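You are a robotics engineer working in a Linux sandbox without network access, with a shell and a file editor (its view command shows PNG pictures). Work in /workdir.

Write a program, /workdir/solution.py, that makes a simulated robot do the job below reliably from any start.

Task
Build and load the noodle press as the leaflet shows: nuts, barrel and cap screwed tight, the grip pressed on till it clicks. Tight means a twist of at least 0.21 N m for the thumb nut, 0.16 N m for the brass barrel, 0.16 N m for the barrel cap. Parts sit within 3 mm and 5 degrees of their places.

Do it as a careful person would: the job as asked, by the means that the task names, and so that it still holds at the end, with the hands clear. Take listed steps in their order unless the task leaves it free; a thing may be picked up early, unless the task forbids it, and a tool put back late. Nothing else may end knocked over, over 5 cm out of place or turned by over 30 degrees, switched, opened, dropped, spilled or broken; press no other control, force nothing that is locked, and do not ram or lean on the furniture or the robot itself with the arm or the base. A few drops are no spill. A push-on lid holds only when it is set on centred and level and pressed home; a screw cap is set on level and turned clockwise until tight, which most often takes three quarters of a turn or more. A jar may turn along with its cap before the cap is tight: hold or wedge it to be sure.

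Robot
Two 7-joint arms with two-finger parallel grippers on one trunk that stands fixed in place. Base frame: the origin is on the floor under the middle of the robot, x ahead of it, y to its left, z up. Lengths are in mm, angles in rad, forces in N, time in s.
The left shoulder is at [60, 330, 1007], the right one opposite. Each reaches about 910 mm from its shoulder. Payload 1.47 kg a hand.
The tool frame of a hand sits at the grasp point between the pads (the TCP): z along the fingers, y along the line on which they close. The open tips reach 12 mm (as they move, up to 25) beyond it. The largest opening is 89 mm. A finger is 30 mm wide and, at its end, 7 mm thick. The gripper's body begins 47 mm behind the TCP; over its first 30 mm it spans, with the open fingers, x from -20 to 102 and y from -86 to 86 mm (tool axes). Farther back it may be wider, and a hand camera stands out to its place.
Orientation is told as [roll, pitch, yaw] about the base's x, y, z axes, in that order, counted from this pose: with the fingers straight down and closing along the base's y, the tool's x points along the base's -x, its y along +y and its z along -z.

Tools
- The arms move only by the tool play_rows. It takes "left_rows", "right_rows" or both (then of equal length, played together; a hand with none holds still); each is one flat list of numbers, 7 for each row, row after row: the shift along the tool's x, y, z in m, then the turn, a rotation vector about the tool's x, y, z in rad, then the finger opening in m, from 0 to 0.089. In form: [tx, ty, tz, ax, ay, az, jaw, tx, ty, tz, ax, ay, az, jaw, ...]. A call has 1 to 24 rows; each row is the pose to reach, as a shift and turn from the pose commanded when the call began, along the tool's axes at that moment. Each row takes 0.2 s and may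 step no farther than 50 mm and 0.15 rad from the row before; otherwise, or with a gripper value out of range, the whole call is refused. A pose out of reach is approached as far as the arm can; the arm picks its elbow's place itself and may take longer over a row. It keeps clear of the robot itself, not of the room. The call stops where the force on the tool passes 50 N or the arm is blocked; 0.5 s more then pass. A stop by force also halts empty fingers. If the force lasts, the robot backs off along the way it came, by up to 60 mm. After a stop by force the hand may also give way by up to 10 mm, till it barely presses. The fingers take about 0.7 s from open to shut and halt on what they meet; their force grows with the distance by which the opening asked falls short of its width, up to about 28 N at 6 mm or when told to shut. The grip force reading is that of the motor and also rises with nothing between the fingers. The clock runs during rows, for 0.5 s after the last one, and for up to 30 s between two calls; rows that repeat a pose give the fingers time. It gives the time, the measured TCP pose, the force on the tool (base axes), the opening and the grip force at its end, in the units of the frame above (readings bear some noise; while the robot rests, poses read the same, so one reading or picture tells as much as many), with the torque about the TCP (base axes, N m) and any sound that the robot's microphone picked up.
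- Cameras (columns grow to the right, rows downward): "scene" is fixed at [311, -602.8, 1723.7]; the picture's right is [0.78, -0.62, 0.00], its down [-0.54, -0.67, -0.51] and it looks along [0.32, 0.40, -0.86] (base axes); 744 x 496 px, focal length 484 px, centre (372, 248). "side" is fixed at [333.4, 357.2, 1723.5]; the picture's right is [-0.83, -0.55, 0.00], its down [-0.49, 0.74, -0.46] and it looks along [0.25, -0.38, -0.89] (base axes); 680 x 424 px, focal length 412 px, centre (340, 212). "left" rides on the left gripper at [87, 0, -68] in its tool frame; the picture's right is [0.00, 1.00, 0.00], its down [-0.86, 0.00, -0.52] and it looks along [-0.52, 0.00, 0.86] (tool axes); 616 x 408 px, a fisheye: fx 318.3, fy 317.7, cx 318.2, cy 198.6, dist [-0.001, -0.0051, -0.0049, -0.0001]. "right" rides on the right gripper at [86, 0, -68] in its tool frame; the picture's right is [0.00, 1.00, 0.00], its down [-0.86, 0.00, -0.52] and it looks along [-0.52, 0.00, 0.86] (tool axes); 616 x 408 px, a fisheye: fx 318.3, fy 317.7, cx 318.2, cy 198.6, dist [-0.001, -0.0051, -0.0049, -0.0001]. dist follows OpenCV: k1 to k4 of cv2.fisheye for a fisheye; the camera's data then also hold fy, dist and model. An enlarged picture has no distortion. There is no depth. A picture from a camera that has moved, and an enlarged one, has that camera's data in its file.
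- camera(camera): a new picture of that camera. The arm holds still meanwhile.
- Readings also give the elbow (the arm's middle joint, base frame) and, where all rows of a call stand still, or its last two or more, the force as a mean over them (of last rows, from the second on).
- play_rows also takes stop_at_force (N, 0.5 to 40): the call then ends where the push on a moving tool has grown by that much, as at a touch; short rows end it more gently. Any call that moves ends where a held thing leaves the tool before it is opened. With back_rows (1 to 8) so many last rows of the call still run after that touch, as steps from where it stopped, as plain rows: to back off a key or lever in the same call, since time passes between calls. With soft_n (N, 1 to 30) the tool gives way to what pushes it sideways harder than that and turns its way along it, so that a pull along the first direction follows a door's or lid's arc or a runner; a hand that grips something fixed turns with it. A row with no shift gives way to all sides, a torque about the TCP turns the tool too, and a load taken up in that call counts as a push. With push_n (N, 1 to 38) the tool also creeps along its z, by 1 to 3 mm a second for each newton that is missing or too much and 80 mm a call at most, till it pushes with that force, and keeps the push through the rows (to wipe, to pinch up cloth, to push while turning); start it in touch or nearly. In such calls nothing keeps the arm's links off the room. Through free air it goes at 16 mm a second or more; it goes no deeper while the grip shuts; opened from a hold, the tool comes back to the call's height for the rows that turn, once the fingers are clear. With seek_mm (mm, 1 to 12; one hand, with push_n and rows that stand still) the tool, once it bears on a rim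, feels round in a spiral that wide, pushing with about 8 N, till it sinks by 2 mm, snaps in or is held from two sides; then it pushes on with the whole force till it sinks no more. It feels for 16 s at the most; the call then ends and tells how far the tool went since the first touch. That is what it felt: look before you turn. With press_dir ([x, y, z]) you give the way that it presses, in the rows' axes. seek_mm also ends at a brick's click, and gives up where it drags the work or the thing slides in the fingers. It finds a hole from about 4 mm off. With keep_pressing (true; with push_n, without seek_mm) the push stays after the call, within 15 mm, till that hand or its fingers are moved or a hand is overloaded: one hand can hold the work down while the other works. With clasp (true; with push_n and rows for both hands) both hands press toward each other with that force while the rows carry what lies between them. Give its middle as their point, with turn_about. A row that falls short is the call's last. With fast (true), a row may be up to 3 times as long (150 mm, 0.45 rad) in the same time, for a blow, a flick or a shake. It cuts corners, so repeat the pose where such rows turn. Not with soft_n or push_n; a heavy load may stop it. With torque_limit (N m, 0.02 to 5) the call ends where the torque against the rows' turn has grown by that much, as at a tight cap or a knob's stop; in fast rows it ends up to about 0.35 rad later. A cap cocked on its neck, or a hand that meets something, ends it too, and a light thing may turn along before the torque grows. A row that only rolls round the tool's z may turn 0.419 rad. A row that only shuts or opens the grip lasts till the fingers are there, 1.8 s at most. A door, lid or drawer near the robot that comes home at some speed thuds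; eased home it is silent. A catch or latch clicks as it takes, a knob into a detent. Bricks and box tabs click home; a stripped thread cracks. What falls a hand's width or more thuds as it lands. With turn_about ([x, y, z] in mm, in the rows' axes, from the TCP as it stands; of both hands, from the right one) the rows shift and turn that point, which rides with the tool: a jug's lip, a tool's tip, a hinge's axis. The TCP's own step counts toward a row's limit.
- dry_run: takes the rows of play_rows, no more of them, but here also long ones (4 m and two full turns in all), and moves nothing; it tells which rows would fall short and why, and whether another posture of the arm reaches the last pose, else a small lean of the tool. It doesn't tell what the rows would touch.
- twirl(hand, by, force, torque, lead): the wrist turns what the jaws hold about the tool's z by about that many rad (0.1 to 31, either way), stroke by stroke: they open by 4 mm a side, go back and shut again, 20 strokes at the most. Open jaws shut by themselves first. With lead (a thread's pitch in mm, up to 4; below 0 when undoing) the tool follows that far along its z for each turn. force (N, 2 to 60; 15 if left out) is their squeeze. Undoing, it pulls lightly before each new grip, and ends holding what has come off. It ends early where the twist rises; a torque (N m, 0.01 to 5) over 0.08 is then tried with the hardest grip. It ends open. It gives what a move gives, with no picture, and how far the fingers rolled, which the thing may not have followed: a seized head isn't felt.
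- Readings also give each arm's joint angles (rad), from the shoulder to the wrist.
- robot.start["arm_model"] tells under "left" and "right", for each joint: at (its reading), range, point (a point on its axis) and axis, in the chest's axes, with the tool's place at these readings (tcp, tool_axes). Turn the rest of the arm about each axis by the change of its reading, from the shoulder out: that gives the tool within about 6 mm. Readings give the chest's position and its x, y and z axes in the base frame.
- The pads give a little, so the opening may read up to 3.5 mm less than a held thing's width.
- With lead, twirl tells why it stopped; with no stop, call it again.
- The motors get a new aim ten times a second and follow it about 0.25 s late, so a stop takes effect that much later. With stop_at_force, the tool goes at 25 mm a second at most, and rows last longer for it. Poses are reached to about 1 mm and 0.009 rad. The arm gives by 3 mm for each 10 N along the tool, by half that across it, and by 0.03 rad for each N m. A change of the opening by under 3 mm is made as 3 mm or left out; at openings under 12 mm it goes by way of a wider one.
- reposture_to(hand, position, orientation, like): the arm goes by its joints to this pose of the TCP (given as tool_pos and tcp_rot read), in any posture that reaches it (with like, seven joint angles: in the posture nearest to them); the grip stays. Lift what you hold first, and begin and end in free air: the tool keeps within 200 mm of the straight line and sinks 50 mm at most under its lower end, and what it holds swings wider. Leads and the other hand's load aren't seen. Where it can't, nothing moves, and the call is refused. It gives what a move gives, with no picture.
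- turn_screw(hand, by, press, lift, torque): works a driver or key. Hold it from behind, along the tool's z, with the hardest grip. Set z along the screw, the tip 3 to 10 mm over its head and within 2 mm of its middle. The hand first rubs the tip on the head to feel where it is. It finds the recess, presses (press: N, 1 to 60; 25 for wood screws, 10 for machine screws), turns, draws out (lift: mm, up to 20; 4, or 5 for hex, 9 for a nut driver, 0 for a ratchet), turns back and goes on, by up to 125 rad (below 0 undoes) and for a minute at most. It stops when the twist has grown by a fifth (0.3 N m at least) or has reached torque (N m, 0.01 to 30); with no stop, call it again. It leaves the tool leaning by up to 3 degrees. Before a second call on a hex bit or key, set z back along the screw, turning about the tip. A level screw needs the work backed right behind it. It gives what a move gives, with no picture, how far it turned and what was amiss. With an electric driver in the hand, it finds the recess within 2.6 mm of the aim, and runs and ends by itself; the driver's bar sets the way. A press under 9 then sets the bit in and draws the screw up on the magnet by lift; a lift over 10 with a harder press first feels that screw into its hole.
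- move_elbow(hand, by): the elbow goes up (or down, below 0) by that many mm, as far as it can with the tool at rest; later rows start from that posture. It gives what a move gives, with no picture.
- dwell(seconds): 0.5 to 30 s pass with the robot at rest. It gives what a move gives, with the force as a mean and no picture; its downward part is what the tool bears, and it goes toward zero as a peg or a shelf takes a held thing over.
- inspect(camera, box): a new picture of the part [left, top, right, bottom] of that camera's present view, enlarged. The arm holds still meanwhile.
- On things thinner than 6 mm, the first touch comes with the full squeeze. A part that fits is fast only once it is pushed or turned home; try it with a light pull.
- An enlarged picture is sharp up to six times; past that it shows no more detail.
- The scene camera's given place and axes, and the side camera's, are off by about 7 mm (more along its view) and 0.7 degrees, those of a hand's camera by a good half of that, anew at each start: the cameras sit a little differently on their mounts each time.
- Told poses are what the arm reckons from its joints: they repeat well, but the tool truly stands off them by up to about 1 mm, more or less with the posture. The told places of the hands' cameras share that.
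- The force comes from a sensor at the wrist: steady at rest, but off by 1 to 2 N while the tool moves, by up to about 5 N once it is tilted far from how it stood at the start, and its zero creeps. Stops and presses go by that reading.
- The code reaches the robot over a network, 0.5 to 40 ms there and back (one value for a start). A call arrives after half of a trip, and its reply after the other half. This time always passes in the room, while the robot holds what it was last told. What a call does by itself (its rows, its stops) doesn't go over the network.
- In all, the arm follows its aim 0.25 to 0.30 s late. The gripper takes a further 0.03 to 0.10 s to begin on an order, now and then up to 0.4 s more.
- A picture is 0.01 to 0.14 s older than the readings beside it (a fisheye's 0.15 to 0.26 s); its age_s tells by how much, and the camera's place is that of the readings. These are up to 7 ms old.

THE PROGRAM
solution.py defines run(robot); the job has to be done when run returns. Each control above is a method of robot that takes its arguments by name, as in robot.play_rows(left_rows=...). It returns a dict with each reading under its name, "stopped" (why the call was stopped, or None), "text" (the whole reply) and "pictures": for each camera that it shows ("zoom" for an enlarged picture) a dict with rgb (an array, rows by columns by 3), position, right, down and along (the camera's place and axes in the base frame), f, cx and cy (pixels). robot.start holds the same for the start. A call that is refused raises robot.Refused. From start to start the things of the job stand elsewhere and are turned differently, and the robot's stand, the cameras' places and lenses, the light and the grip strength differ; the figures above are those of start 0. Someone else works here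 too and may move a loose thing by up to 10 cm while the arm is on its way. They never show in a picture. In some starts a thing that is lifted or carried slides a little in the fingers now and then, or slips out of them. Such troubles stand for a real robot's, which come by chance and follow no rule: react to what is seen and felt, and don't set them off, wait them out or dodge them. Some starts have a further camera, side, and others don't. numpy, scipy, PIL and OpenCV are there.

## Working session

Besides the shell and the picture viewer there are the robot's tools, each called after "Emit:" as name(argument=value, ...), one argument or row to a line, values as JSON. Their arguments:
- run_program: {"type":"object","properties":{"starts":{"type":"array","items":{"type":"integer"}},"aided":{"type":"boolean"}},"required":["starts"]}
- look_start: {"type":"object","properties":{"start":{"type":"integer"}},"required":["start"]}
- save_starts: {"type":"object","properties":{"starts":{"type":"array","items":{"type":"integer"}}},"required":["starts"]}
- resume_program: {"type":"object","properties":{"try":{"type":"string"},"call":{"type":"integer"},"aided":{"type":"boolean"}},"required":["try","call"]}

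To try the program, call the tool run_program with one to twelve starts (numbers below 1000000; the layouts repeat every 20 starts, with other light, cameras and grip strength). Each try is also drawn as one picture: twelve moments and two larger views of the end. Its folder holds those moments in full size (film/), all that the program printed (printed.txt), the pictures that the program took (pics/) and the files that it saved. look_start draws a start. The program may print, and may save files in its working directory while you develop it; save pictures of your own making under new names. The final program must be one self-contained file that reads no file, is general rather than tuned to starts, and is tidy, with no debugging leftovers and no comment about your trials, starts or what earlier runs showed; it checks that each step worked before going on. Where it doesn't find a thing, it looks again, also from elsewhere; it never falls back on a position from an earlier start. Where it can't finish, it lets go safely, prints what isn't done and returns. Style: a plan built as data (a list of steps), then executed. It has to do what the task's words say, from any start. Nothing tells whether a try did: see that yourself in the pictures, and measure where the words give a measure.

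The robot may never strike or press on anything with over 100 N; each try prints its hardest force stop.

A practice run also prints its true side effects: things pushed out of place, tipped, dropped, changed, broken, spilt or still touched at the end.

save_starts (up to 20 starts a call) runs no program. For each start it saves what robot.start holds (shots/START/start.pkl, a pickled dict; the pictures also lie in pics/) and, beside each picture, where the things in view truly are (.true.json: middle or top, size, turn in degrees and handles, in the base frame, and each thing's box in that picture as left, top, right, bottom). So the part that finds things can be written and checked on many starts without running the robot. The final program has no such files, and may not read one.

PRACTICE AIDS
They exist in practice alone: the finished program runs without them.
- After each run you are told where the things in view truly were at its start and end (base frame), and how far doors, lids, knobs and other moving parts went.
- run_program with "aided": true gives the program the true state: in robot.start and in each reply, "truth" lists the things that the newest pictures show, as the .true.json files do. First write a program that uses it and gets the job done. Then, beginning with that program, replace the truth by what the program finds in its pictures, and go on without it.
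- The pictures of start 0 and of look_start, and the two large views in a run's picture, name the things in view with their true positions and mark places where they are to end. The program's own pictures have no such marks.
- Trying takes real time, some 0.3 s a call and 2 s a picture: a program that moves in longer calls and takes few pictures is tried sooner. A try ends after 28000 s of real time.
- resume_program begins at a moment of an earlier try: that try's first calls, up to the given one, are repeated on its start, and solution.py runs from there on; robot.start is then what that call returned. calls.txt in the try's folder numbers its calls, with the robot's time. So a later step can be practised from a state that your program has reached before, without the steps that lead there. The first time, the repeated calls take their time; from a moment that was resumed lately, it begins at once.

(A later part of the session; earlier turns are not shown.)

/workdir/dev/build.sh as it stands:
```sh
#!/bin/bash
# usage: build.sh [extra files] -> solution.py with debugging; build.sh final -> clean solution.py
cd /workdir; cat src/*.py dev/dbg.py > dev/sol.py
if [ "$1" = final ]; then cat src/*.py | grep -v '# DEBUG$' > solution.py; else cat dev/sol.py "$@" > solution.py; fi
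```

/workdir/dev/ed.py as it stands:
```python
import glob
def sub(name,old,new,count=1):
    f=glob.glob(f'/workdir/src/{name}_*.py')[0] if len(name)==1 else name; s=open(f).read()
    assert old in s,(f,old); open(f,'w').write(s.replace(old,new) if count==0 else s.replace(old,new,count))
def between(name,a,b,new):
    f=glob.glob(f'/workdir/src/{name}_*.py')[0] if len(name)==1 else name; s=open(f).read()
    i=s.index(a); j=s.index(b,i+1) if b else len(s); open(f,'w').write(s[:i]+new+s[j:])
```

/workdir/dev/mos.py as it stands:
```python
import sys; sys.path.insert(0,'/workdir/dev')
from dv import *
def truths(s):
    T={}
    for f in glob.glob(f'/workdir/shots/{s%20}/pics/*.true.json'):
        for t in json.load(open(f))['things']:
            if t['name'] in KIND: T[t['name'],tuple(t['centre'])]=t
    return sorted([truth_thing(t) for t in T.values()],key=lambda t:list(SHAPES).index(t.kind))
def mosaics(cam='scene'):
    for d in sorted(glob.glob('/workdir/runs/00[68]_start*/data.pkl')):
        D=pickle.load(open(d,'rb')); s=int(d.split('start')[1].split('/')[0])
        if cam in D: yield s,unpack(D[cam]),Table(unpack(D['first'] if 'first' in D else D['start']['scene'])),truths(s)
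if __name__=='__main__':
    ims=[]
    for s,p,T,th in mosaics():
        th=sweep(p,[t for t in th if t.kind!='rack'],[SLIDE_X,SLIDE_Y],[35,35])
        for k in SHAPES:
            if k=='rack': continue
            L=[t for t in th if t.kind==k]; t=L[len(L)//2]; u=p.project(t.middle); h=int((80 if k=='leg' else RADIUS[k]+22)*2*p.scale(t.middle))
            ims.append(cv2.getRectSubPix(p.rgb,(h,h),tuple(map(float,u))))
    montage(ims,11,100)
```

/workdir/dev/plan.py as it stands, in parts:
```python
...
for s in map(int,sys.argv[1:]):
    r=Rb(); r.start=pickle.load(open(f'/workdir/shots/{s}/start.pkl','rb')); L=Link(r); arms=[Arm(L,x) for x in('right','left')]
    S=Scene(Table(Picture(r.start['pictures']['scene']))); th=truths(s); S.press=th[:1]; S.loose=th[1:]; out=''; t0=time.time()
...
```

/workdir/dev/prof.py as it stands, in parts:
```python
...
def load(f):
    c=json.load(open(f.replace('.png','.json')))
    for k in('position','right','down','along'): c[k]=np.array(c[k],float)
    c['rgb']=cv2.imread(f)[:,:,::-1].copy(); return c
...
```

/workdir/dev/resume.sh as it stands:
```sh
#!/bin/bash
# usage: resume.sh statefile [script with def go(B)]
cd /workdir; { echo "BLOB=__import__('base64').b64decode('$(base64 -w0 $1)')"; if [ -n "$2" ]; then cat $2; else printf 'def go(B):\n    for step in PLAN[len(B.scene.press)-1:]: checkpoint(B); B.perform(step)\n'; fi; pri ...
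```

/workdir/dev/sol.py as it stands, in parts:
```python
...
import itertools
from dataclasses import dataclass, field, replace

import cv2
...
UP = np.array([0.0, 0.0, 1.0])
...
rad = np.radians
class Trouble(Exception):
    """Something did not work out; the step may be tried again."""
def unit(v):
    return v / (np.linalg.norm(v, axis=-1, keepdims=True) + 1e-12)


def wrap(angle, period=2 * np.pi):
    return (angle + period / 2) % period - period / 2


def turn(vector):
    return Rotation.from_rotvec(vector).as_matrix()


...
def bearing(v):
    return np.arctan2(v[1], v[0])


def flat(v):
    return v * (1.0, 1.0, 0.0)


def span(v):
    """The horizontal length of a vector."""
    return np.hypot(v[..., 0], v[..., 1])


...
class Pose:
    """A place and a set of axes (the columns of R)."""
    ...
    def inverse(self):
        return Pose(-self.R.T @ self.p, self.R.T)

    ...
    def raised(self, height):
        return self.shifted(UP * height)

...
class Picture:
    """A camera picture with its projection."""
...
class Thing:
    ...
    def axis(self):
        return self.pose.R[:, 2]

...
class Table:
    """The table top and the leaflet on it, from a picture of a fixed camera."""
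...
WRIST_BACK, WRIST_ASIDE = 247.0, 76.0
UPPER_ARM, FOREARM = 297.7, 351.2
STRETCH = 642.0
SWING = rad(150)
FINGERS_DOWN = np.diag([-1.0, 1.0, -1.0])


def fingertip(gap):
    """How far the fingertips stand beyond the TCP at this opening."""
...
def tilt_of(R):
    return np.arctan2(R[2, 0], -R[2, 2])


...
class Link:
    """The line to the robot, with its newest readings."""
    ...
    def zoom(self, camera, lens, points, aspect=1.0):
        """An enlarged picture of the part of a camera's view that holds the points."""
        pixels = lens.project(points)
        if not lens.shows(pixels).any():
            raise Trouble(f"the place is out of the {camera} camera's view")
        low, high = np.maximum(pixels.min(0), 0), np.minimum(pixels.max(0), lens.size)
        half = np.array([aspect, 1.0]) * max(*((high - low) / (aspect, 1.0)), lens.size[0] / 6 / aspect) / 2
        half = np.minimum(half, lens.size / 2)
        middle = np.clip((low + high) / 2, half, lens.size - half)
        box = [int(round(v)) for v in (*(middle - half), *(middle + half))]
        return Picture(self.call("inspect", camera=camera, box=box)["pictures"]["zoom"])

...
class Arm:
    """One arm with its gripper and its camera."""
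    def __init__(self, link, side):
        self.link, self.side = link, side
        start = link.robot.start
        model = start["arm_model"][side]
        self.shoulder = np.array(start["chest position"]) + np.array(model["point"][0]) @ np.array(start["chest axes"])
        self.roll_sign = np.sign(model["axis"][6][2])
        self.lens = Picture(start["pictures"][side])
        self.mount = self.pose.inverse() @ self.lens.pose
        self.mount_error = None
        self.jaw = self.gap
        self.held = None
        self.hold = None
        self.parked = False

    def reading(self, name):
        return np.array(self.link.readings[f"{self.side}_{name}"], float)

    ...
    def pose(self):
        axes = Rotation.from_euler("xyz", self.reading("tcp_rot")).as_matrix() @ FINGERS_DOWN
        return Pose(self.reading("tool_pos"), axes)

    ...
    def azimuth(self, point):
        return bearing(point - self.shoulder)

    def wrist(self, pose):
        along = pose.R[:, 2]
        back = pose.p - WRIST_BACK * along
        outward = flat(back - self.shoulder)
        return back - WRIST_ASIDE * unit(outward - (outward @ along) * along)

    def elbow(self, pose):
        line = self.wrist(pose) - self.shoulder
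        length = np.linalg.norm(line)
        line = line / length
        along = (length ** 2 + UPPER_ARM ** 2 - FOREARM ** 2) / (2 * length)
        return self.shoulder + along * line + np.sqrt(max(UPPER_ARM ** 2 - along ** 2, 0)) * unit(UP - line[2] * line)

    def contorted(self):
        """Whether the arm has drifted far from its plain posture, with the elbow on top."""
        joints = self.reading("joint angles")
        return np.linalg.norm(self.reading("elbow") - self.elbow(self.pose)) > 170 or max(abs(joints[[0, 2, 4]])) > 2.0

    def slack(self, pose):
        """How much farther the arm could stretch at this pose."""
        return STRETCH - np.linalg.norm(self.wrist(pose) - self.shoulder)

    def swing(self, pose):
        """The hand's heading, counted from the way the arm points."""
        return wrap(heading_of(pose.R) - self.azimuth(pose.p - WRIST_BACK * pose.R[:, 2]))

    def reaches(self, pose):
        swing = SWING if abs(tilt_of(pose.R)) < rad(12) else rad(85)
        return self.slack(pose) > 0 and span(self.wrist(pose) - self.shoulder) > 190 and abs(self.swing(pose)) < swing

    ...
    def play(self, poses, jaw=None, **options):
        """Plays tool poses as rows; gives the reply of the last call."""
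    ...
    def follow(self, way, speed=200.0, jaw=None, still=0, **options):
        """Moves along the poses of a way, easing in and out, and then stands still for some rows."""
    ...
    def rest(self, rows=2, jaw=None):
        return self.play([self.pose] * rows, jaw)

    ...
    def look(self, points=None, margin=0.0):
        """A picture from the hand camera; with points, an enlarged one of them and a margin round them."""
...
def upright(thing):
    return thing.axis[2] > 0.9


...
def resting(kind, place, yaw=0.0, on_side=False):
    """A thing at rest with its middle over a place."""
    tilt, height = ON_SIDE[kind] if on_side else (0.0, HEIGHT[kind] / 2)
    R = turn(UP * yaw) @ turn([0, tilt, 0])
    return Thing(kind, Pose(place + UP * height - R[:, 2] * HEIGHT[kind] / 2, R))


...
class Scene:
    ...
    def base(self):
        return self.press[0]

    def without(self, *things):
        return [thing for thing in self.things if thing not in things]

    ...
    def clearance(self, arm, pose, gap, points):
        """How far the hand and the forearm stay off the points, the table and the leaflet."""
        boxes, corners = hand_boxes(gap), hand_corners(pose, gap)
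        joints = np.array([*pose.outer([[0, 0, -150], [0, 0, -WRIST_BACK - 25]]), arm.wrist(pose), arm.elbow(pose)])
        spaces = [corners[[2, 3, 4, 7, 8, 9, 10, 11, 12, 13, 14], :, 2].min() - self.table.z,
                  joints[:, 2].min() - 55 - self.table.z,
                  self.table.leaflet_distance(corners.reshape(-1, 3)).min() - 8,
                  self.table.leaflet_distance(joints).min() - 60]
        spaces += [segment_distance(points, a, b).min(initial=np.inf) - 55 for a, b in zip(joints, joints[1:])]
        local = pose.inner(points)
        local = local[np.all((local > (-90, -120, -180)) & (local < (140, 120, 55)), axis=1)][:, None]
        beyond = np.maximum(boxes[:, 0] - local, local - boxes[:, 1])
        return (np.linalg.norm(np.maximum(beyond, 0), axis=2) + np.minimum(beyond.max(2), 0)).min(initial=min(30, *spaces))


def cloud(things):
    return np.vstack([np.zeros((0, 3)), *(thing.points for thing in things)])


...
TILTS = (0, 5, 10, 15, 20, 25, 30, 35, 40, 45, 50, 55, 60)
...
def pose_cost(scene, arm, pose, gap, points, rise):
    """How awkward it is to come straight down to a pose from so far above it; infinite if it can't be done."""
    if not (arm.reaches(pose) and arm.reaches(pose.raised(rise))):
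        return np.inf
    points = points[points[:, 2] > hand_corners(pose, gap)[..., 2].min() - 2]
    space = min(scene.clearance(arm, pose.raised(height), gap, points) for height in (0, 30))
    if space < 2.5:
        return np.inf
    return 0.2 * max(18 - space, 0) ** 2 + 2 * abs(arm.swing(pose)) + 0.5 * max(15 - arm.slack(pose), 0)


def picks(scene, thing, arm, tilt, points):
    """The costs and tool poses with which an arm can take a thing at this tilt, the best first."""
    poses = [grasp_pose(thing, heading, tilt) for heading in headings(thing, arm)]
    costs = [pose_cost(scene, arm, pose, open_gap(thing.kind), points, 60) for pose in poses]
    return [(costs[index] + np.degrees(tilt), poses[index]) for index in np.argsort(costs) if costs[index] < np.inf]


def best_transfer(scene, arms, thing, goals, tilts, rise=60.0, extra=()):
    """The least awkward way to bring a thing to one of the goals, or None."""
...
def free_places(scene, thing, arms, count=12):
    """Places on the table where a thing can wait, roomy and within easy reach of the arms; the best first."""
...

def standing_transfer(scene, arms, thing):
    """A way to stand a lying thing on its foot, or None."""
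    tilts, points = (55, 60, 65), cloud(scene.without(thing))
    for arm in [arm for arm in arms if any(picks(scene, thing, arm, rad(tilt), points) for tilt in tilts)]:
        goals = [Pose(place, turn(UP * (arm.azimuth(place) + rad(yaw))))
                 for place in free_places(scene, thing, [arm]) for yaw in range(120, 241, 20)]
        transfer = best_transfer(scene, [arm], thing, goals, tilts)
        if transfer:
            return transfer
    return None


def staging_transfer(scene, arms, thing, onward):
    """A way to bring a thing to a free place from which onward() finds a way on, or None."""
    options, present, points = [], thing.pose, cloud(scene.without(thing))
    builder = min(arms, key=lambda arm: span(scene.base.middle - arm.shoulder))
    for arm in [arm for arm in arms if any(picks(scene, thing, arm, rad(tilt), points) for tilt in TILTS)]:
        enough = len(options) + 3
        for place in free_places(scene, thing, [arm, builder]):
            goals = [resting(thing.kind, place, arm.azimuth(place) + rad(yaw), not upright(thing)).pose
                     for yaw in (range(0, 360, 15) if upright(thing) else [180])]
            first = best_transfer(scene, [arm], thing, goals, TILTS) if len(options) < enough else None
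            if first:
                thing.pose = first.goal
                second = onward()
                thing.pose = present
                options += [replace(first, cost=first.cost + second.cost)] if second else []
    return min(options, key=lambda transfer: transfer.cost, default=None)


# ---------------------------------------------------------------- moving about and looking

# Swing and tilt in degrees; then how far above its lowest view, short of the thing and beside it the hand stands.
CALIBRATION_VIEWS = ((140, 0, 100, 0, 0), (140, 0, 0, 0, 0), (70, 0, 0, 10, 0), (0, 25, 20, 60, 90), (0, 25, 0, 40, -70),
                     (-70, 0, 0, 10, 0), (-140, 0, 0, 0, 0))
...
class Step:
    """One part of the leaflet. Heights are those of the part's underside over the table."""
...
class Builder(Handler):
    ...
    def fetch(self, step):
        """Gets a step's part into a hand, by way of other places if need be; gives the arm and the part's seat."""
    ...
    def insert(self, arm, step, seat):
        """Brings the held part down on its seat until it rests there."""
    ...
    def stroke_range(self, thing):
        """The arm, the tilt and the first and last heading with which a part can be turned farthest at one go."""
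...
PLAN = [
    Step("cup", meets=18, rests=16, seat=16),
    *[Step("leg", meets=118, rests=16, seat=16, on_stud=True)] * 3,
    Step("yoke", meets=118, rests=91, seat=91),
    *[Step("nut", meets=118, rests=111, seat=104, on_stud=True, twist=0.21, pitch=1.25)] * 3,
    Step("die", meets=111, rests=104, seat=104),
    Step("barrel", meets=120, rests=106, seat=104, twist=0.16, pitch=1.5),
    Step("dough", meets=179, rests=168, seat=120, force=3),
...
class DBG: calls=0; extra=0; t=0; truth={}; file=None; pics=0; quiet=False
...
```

View /tmp/a.png

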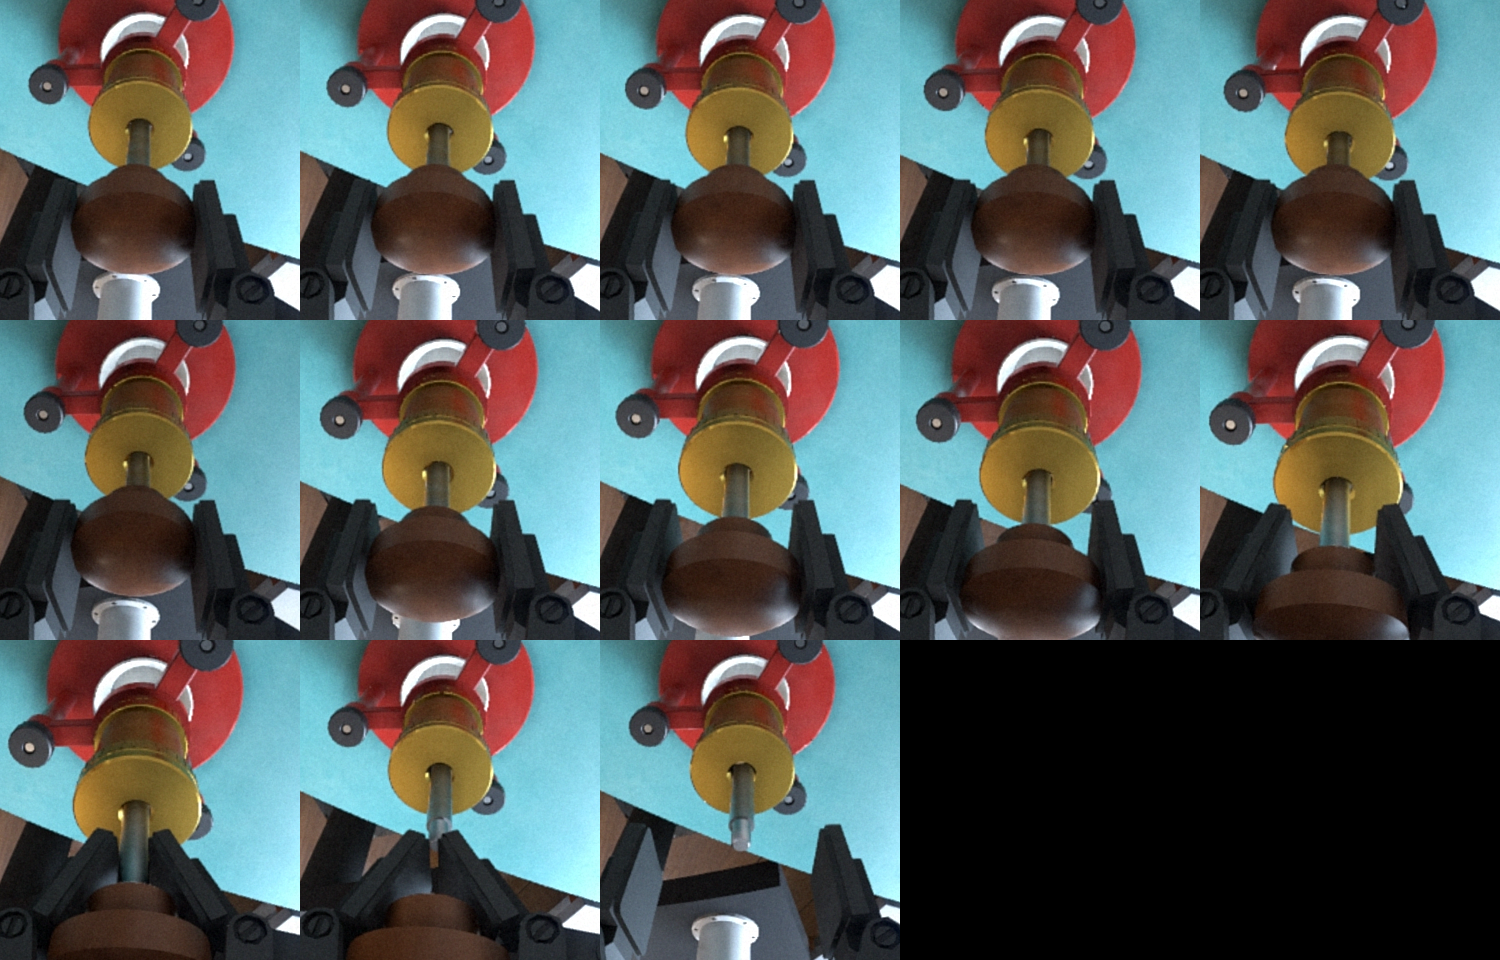

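```bash
cd /workdir; cat > /tmp/v.py <<'E'
import sys; sys.path.insert(0,'/workdir/dev')
from mos import *
class Rb: pass
for s in range(20):
    r=Rb(); r.start=pickle.load(open(f'/workdir/shots/{s}/start.pkl','rb')); L=Link(r); arms=[Arm(L,x) for x in('right','left')]
    T=Table(Picture(r.start['pictures']['scene'])); th=truths(s); b=th[0].pose.p
    print(s,b.round(),[int(span(b-a.shoulder)) for a in arms],'az',[int(np.degrees(a.azimuth(b))) for a in arms],'inward',round(np.degrees(bearing(T.inward))),'front',round(T.front),'depth',round(b@T.inward-T.front),'sh',arms[0].shoulder.round(),'room',round(min(span(t.points-b).min() for t in th[1:])-92))
print(r.start['arm_model']['left'])
E
python /tmp/v.py
```

```text
0 [ 675. -100.  740.] [656, 750] az [20, -34] inward 0 front 479 depth 196 sh [  60. -330. 1007.] room 79
1 [ 422. -503.  740.] [401, 908] az [-25, -66] inward -45 front 490 depth 164 sh [  60. -330. 1007.] room 57
2 [ 675. -150.  740.] [640, 779] az [16, -37] inward 0 front 491 depth 184 sh [  60. -330. 1007.] room 29
3 [662. -65. 740.] [657, 719] az [23, -33] inward 0 front 484 depth 178 sh [  60. -330. 1007.] room 60
4 [687. -43. 740.] [689, 729] az [24, -30] inward 0 front 460 depth 227 sh [  60. -330. 1007.] room 36
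5 [ 675. -100.  740.] [656, 750] az [20, -34] inward 0 front 485 depth 190 sh [  60. -330. 1007.] room 28
6 [671. -91. 740.] [656, 742] az [21, -34] inward 0 front 485 depth 186 sh [  60. -330. 1007.] room 51
7 [691. -55. 740.] [688, 739] az [23, -31] inward 0 front 494 depth 198 sh [  60. -330. 1007.] room 44
8 [ 675. -150.  740.] [640, 780] az [16, -37] inward 0 front 483 depth 192 sh [  60. -330. 1007.] room 58
9 [608. -41. 740.] [619, 661] az [27, -34] inward 0 front 485 depth 123 sh [  60. -330. 1007.] room 29
10 [ 675. -150.  740.] [640, 780] az [16, -37] inward 1 front 464 depth 209 sh [  60. -330. 1007.] room 47
11 [655. -45. 740.] [659, 703] az [25, -32] inward 0 front 490 depth 165 sh [  60. -330. 1007.] room 32
12 [680. -53. 740.] [679, 728] az [24, -31] inward 0 front 481 depth 199 sh [  60. -330. 1007.] room 66
13 [646. -99. 740.] [629, 726] az [21, -36] inward 0 front 478 depth 167 sh [  60. -330. 1007.] room 60
14 [ 503. -505.  740.] [476, 945] az [-21, -62] inward -45 front 481 depth 232 sh [  60. -330. 1007.] room 62
15 [704. -59. 740.] [698, 752] az [22, -31] inward 1 front 469 depth 235 sh [  60. -330. 1007.] room 51
16 [631. -40. 740.] [640, 680] az [26, -32] inward 0 front 494 depth 137 sh [  60. -330. 1007.] room 34
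17 [ 477. -507.  740.] [452, 935] az [-23, -63] inward -45 front 490 depth 206 sh [  60. -330. 1007.] room 28
18 [676. -99. 740.] [657, 750] az [20, -34] inward -1 front 483 depth 195 sh [  60. -330. 1007.] room 37
19 [ 677. -149.  740.] [642, 781] az [16, -37] inward 0 front 484 depth 193 sh [  60. -330. 1007.] room 56
{'at': [0.65886, -0.23632, -0.00436, 1.91602, -0.00122, 1.46451, -2.48675], 'range': [[-3.05433, 3.05433], [-2.02458, 2.05949], [-3.05433, 3.05433], [-0.05236, 3.15905], [-3.05433, 3.05433], [-1.65806, 3.10669], [-3.05433, 3.05433]], 'point': [[60.0, 330.0, 0.0], [60.0, 330.0, 0.0], [5.7, 372.0, 284.9], [46.2, 340.9, 297.1], [323.1, 128.6, 337.0], [323.1, 128.6, 337.0], [383.2, 82.5, 239.8]], 'axis': [[0.0, 0.0, -1.0], [0.6121, 0.7907, 0.0], [0.1852, -0.1433, -0.9722], [0.6087, 0.7934, -0.001], [-0.7886, 0.6052, 0.1086], [0.6088, 0.7933, 0.0002], [0.002, -0.0017, 1.0]], 'slides': [False, False, False, False, False, False, False], 'tcp': [382.9, 82.7, 90.0], 'tool_axes': [[-1.0, -0.0003, 0.002], [-0.0003, 1.0, 0.0017], [-0.002, 0.0017, -1.0]]}
```

```bash
cd /workdir; cat > /tmp/g.py <<'E'
def tr(arm):
    arm.look()
    return [(t['foot_top_z'],t['centre'][2]) for t in DBG.truth if t['name'] in('dough roll','press plunger','plunger grip')]
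def go(B):
    step=PLAN[-1]
    arm,seat=B.fetch(step); thing=arm.held
    B.insert(arm,step,seat)
    P=arm.pose
    for d in (7,10,13,16):
        r=arm.play([P.raised(-d)]*2+[P]*3)
        print(d,(arm.pose.p-P.p),arm.force,tr(arm),r['stopped'],r.get('heard'))
        if 'snap' in r['text']: print(list(r)); break
    arm.follow([P.raised(5)],20,still=3); print('pull',arm.force,tr(arm))
    arm.follow([P],20,still=3)
    arm.rest(1,60); print(tr(arm))
E
dev/resume.sh runs/014_start17/state13_691.pkl /tmp/g.py
```

```text
runs/014_start17/state13_691.pkl
```

Emit:
resume_program(
  try="014_start17",
  call=691,
  aided=true,
)

```text
start 17: the program ran to its end; ended at 1327 s after 38 calls; force stops 0; side effects: none; picture: runs/017_start17/film.png
truly, at the start (base frame, mm): press base middle [477.0, -507.0, 799.0], turned -138.0 degrees; catching cup middle [608.0, -611.0, 756.0], turned 139.0 degrees; press yoke middle [663.0, -354.0, 750.0], turned -84.0 degrees; press leg middle [741.0, -168.0, 787.0], turned -155.0 degrees; press leg middle [762.0, -214.0, 787.0], turned -155.0 degrees; press leg middle [783.0, -259.0, 787.0], turned -155.0 degrees; noodle die middle [332.0, -626.0, 748.0], turned -155.0 degrees; dough roll middle [271.0, -701.0, 757.0], turned -19.0 degrees; press plunger middle [360.0, -431.0, 783.0], turned -49.0 degrees; thumb nut middle [505.0, -311.0, 748.0], turned -8.0 degrees; thumb nut middle [572.0, -243.0, 748.0], turned -12.0 degrees; thumb nut middle [624.0, -197.0, 748.0], turned 44.0 degrees; brass barrel middle [152.0, -777.0, 767.0], turned 34.0 degrees; barrel cap middle [503.0, -713.0, 748.0], turned -24.0 degrees; plunger grip middle [236.0, -634.0, 755.0], turned 48.0 degrees
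truly, at the end (base frame, mm): press base middle [477.0, -507.0, 799.0], turned -138.0 degrees; catching cup middle [478.0, -506.0, 772.0], turned 11.0 degrees; press yoke middle [490.0, -520.0, 841.0], turned -138.0 degrees; press leg middle [406.0, -521.0, 793.0], turned -144.0 degrees; press leg middle [525.0, -561.0, 793.0], turned -146.0 degrees; press leg middle [499.0, -439.0, 793.0], turned -176.0 degrees; press plunger middle [478.0, -506.0, 939.0], turned -68.0 degrees; thumb nut middle [499.0, -438.0, 852.0], turned -39.0 degrees; thumb nut middle [407.0, -521.0, 852.0], turned -62.0 degrees; thumb nut middle [525.0, -560.0, 852.0], turned -7.0 degrees; brass barrel middle [478.0, -506.0, 882.0], turned 169.0 degrees; barrel cap middle [478.0, -506.0, 918.0], turned -147.0 degrees; plunger grip middle [478.0, -506.0, 986.0], turned 89.0 degrees; noodle press leaflet middle [663.0, -807.0, 873.0], turned -130.0 degrees
7 [ 0.2 -0.3 -0.4] [-1.2  1.2  2.1] [([893.0, 981.0], 937.0), ([970.0, 1001.0], 986.0)] None None
10 [-0.2 -0.1 -0.1] [-1.3  1.1  2.6] [([894.0, 981.0], 938.0), ([970.0, 1002.0], 986.0)] None None
13 [-0.3  0.8  0.4] [-0.9  1.   2. ] [([894.0, 982.0], 938.0), ([970.0, 1003.0], 987.0)] None None
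16 [ 0.4 -0.6 -0.3] [-1.  1.  1.] [([894.0, 983.0], 939.0), ([969.0, 1002.0], 986.0)] None snap
['stopped', 'text', 'time_s', 'left_tool_pos', 'left_tcp_rot', 'left_ft_force', 'left_mean force', 'left_torque', 'left_finger_gap', 'left_gripper_force', 'left_joint angles', 'left_elbow', 'right_tool_pos', 'right_tcp_rot', 'right_ft_force', 'right_mean force', 'right_torque', 'right_finger_gap', 'right_gripper_force', 'right_joint angles', 'right_elbow', "right joints allow a turn about the tool's z of", 'chest position', 'chest axes', 'heard', 'truth', 'pictures']
pull [-0.4  0.2  0.3] [([900.0, 988.0], 944.0), ([975.0, 1007.0], 991.0)]
[([895.0, 982.0], 939.0), ([970.0, 1001.0], 986.0)]
```

```bash
cd /workdir/dev; cp -r ../src /tmp/src_old; python - <<'E'
from ed import *
between('d','    def wrist(self, pose):','    def contorted(self):','''    @lru_cache(maxsize=64)
    def posture(self, pose):
        """The wrist, the elbow and the wrist's bend at this pose in the plain posture, with the elbow on top."""
        along = pose.R[:, 2]
        back = pose.p - WRIST_BACK * along
        outward = forearm = flat(back - self.shoulder)
        for _ in range(2):
            offset = unit(forearm - (forearm @ along) * along)
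            sign = np.sign(offset @ outward)
            wrist = back - WRIST_ASIDE * sign * offset
            length = np.linalg.norm(wrist - self.shoulder)
            line = (wrist - self.shoulder) / length
            over = unit(UP - line[2] * line)
            reach = (length ** 2 + UPPER_ARM ** 2 - FOREARM ** 2) / (2 * length)
            rise = np.sqrt(max(UPPER_ARM ** 2 - reach ** 2, 0))
            dip = np.arcsin(rise / FOREARM) + FOREARM_KINK
            forearm = np.cos(dip) * line - np.sin(dip) * over
        return Posture(wrist, self.shoulder + reach * line + rise * over, sign * np.arccos(forearm @ along))

''')
sub('d','''        """Whether the arm has drifted far from its plain posture, with the elbow on top."""
        joints = self.reading("joint angles")
        return np.linalg.norm(self.reading("elbow") - self.elbow(self.pose)) > 170 or max(abs(joints[[0, 2, 4]])) > 2.0''','''        """Whether the arm has drifted far from its plain posture."""
        drift = np.linalg.norm(self.reading("elbow") - self.posture(self.pose).elbow)
        return drift > 170 or max(abs(self.reading("joint angles")[[0, 2, 4]])) > 2.0''')
sub('d','np.linalg.norm(self.wrist(pose) - self.shoulder)','np.linalg.norm(self.posture(pose).wrist - self.shoulder)')
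sub('d','''        swing = SWING if abs(tilt_of(pose.R)) < rad(12) else rad(85)
        return self.slack(pose) > 0 and span(self.wrist(pose) - self.shoulder) > 190 and abs(self.swing(pose)) < swing''','''        swing = SWING if abs(tilt_of(pose.R)) < rad(12) else rad(115)
        return self.slack(pose) > 0 and span(self.posture(pose).wrist - self.shoulder) > 190 and abs(self.swing(pose)) < swing''')
sub('d','UPPER_ARM, FOREARM = 297.7, 351.2','UPPER_ARM, FOREARM, FOREARM_KINK = 297.7, 351.2, 0.222')
sub('d','''FINGERS_DOWN = np.diag([-1.0, 1.0, -1.0])
''','''FINGERS_DOWN = np.diag([-1.0, 1.0, -1.0])

Posture = namedtuple("Posture", "wrist elbow bend")
''')
sub('a','from dataclasses import dataclass, field, replace\n','from collections import namedtuple\nfrom dataclasses import dataclass, field, replace\nfrom functools import lru_cache\n')
sub('g','arm.wrist(pose), arm.elbow(pose)])','*arm.posture(pose)[:2]])')
sub('h','''    return 0.2 * max(18 - space, 0) ** 2 + 2 * abs(arm.swing(pose)) + 0.5 * max(15 - arm.slack(pose), 0)''',
'''    return (0.2 * max(18 - space, 0) ** 2 + 2 * abs(arm.swing(pose)) + 0.5 * max(15 - arm.slack(pose), 0)
            + 60 * max(0.4 - arm.posture(pose).bend, 0))''')
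between('h','def standing_transfer','def staging_transfer','''def standing_transfer(scene, arms, thing):
    """A way to stand a lying thing on its foot, rolling the forearm, or None."""
    tilts, points = (50, 55, 60), cloud(scene.without(thing))
    for arm in arms:
        if any(cost < 85 for tilt in tilts for cost, _ in picks(scene, thing, arm, rad(tilt), points)):
            sense = np.sign(wrap(bearing(thing.axis) - arm.azimuth(thing.middle)))
            standing = turn(unit(np.cross(thing.axis, UP)) * np.arccos(thing.axis[2])) @ thing.pose.R
            goals = [Pose(place, turn(UP * (arm.azimuth(place) + sense * rad(yaw) - bearing(thing.axis))) @ standing)
                     for place in free_places(scene, thing, [arm]) for yaw in range(60, 141, 20)]
            transfer = best_transfer(scene, [arm], thing, goals, tilts)
            if transfer:
                return transfer
    return None


''')
between('h','def staging_transfer',None,'''def staging_transfer(scene, arms, thing, onward):
    """A way to bring a thing to a free place from which onward() finds a way on, or None."""
    options, present, points = [], thing.pose, cloud(scene.without(thing))
    builder = min(arms, key=lambda arm: span(scene.base.middle - arm.shoulder))
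    for arm in [arm for arm in arms if any(picks(scene, thing, arm, rad(tilt), points) for tilt in TILTS)]:
        enough = len(options) + 4
        for place in free_places(scene, thing, [arm, builder]):
            if upright(thing):
                choices = [[resting(thing.kind, place, rad(yaw)).pose for yaw in range(0, 360, 15)]]
            else:
                choices = [[resting(thing.kind, place, arm.azimuth(place) + rad(yaw), True).pose] for yaw in (100, -100)]
            for goals in choices:
                first = best_transfer(scene, [arm], thing, goals, TILTS) if len(options) < enough else None
                if first:
                    thing.pose = first.goal
                    second = onward()
                    thing.pose = present
                    options += [replace(first, cost=first.cost + second.cost)] if second else []
    return min(options, key=lambda transfer: transfer.cost, default=None)


''')
between('l','    Step("barrel"',']\n','''    Step("barrel", meets=120, rests=109, seat=104, twist=0.16, pitch=2.0),
    Step("dough", meets=179, rests=168, seat=120, force=3),
    Step("plunger", meets=179, rests=155, seat=155, force=3),
    Step("cap", meets=242, rests=175, seat=170, twist=0.16, pitch=2.0, force=3),
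    Step("grip", meets=242, rests=231, seat=230, clicks=True, force=3),
''')
E
cat > plan.py <<'E'
import sys; sys.path.insert(0,'/workdir/dev')
from mos import *
DBG.quiet=True
class Rb: pass
def desc(tr,t):
    pl=tr.goal@t.pose.inverse()@tr.pick
    return f'{tr.arm.side[0]}{np.degrees(tilt_of(tr.pick.R)):.0f}/{tr.cost:.0f}'.replace('-0','0')+(f'(sw{np.degrees(tr.arm.swing(tr.pick)):.0f},{np.degrees(tr.arm.swing(pl)):.0f})' if not upright(t) else '')
class Dry(Builder):
    out=''
    def pick(s,t,plan):
        tr=plan()
        if not tr: raise Trouble('no plan '+t.kind)
        if tr.cost>25: s.out+=f' {t.kind[:2]}:'+desc(tr,t)
        s.scene.loose.remove(t); tr.arm.held=t; return tr
    def relocate(s,t,plan):
        s.out+=' ['; tr=s.pick(t,plan); s.out+=t.kind[:2]+']'; t.pose=tr.goal; s.scene.loose.append(t); tr.arm.held=None
def dry(s):
    r=Rb(); r.start=pickle.load(open(f'/workdir/shots/{s}/start.pkl','rb')); B=Dry(r); S=B.scene; th=truths(s); S.press=th[:1]; S.loose=th[1:]; return B
if __name__=='__main__':
  for s in map(int,sys.argv[1:]):
    B=dry(s); S=B.scene; t0=time.time()
    try:
        if hasattr(B,'make_room'): B.make_room(PLAN); B.out+=' |'
        for st in PLAN:
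            arm,seat=B.fetch(st); t=arm.held; arm.held=None; t.pose=S.base.pose@seat; S.press.append(t)
            if st.twist:
                a,tilt,f,l=B.stroke_range(t)
                if f-l<4: B.out+=f' {t.kind[:2]}~{a.side[0]}{np.degrees(tilt):.0f}:{np.degrees(f-l):.0f}'
    except Trouble as e: B.out+=f' FAIL {e}'
    print(s,B.out,f'{time.time()-t0:.0f}s',flush=True)
E
cd ..; dev/build.sh; export OMP_NUM_THREADS=1; (python dev/plan.py 0 1 2 3 4 5 6 7 8 9 > /tmp/p1.txt 2>&1 &  python dev/plan.py 10 11 12 13 14 15 16 17 18 19 > /tmp/p2.txt 2>&1; wait); cat /tmp/p1.txt /tmp/p2.txt
```

```text
0  le:l20/34 le:l30/45 nu:l25/25 nu:l25/30 nu~r20:140 [ ba:r0/59(sw-20,-100)ba] [ ba:r50/55(sw101,47)ba] [ gr:r30/37gr] 4s
1  [ ba:r0/60(sw64,100)ba] [ ba:r50/55(sw-103,-29)ba] 4s
2  cu:r5/28 le:l25/39 le:l35/49 nu~r10:140 [ ba:r0/59(sw25,100)ba] [ ba:r50/55(sw-102,-30)ba] [ FAIL no plan cap 4s
3  le:l25/38 nu~r10:120 nu:r30/38 [ ba:r50/55(sw-92,-30)ba] 3s
4  [ cu:r20/37cu] le:l25/39 nu:l25/25 nu~r30:140 [ ba:r0/59(sw-28,-80)ba] [ ba:r50/55(sw-99,-47)ba] ba~r10:160 ca~r10:140 5s
5  [ cu:r30/50cu] le:l15/28 le:l30/44 nu~r20:140 [ ba:r0/59(sw25,100)ba] [ ba:r50/55(sw-103,-30)ba] [ do:l45/61do] 7s
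6  le:l15/28 le:l25/39 nu~r20:140 [ ba:r0/60(sw-61,80)ba] [ ba:r50/55(sw103,30)ba] [ do:r40/88do] pl:r25/28 5s
7  le:l15/28 le:l30/44 nu~r20:100 [ ba:r0/59(sw26,100)ba] [ ba:r50/54(sw-98,-30)ba] ca~r10:140 5s
8  [ cu:r35/55cu] le:l25/39 le:l35/49 [ nu:r40/58nu] nu~r10:140 [ ba:r0/61(sw-99,-80)ba] [ ba:r50/55(sw-103,-30)ba] do:r30/36 ca:r20/28 6s
9  [ cu:r20/41cu] [ yo:l25/44yo] [ ba:r0/60(sw-67,-100)ba] [ ba:r50/55(sw103,30)ba] pl:r35/37 5s
10  le:l25/39 le:l35/49 nu~r10:140 [ di:r40/76di] [ ba:r15/78(sw-77,106)ba] [ ba:r50/54(sw-99,-30)ba] 5s
11  [ cu:l35/58cu] le:l20/34 nu~r20:140 [ ba:r0/57(sw2,-80)ba] [ ba:r50/55(sw-102,-30)ba] 5s
12  [ cu:r30/51cu] le:l25/39 nu:l20/25 nu~r20:100 [ ba:r0/61(sw59,-100)ba] [ ba:r50/56(sw101,62)ba] [ do:l45/58do] [ ca:r30/51ca] 7s
13  [ cu:r30/52cu] le:l25/39 nu:l25/26 [ ba:r0/62(sw-24,-100)ba] [ ba:r50/55(sw103,30)ba] do:r25/37 5s
14  [ ba:r0/59(sw-16,100)ba] [ ba:r50/55(sw-103,-29)ba] 4s
15  cu:r5/26 le:l30/45 yo:l20/27 nu~l10:120 nu~r20:120 [ ba:r50/55(sw89,30)ba] ba~r10:140 [ ca:r40/74ca] ca~r30:160 6s
16  cu:r20/71 le:l15/28 nu:l25/25 nu~r10:160 [ ba:r0/60(sw-28,100)ba] [ ba:r50/56(sw-98,-65)ba] pl:r35/36 3s
17  [ ba:r50/60(sw-94,-29)ba] 4s
18  le:l15/28 le:l30/44 nu~r20:140 [ nu:l40/50nu] [ ba:r50/54(sw72,30)ba] ca:r20/63 4s
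19  [ cu:r30/48cu] le:r25/39 le:l25/39 nu~r10:140 [ ba:r0/60(sw61,100)ba] [ ba:r50/55(sw-102,-30)ba] [ FAIL no plan dough 5s
```

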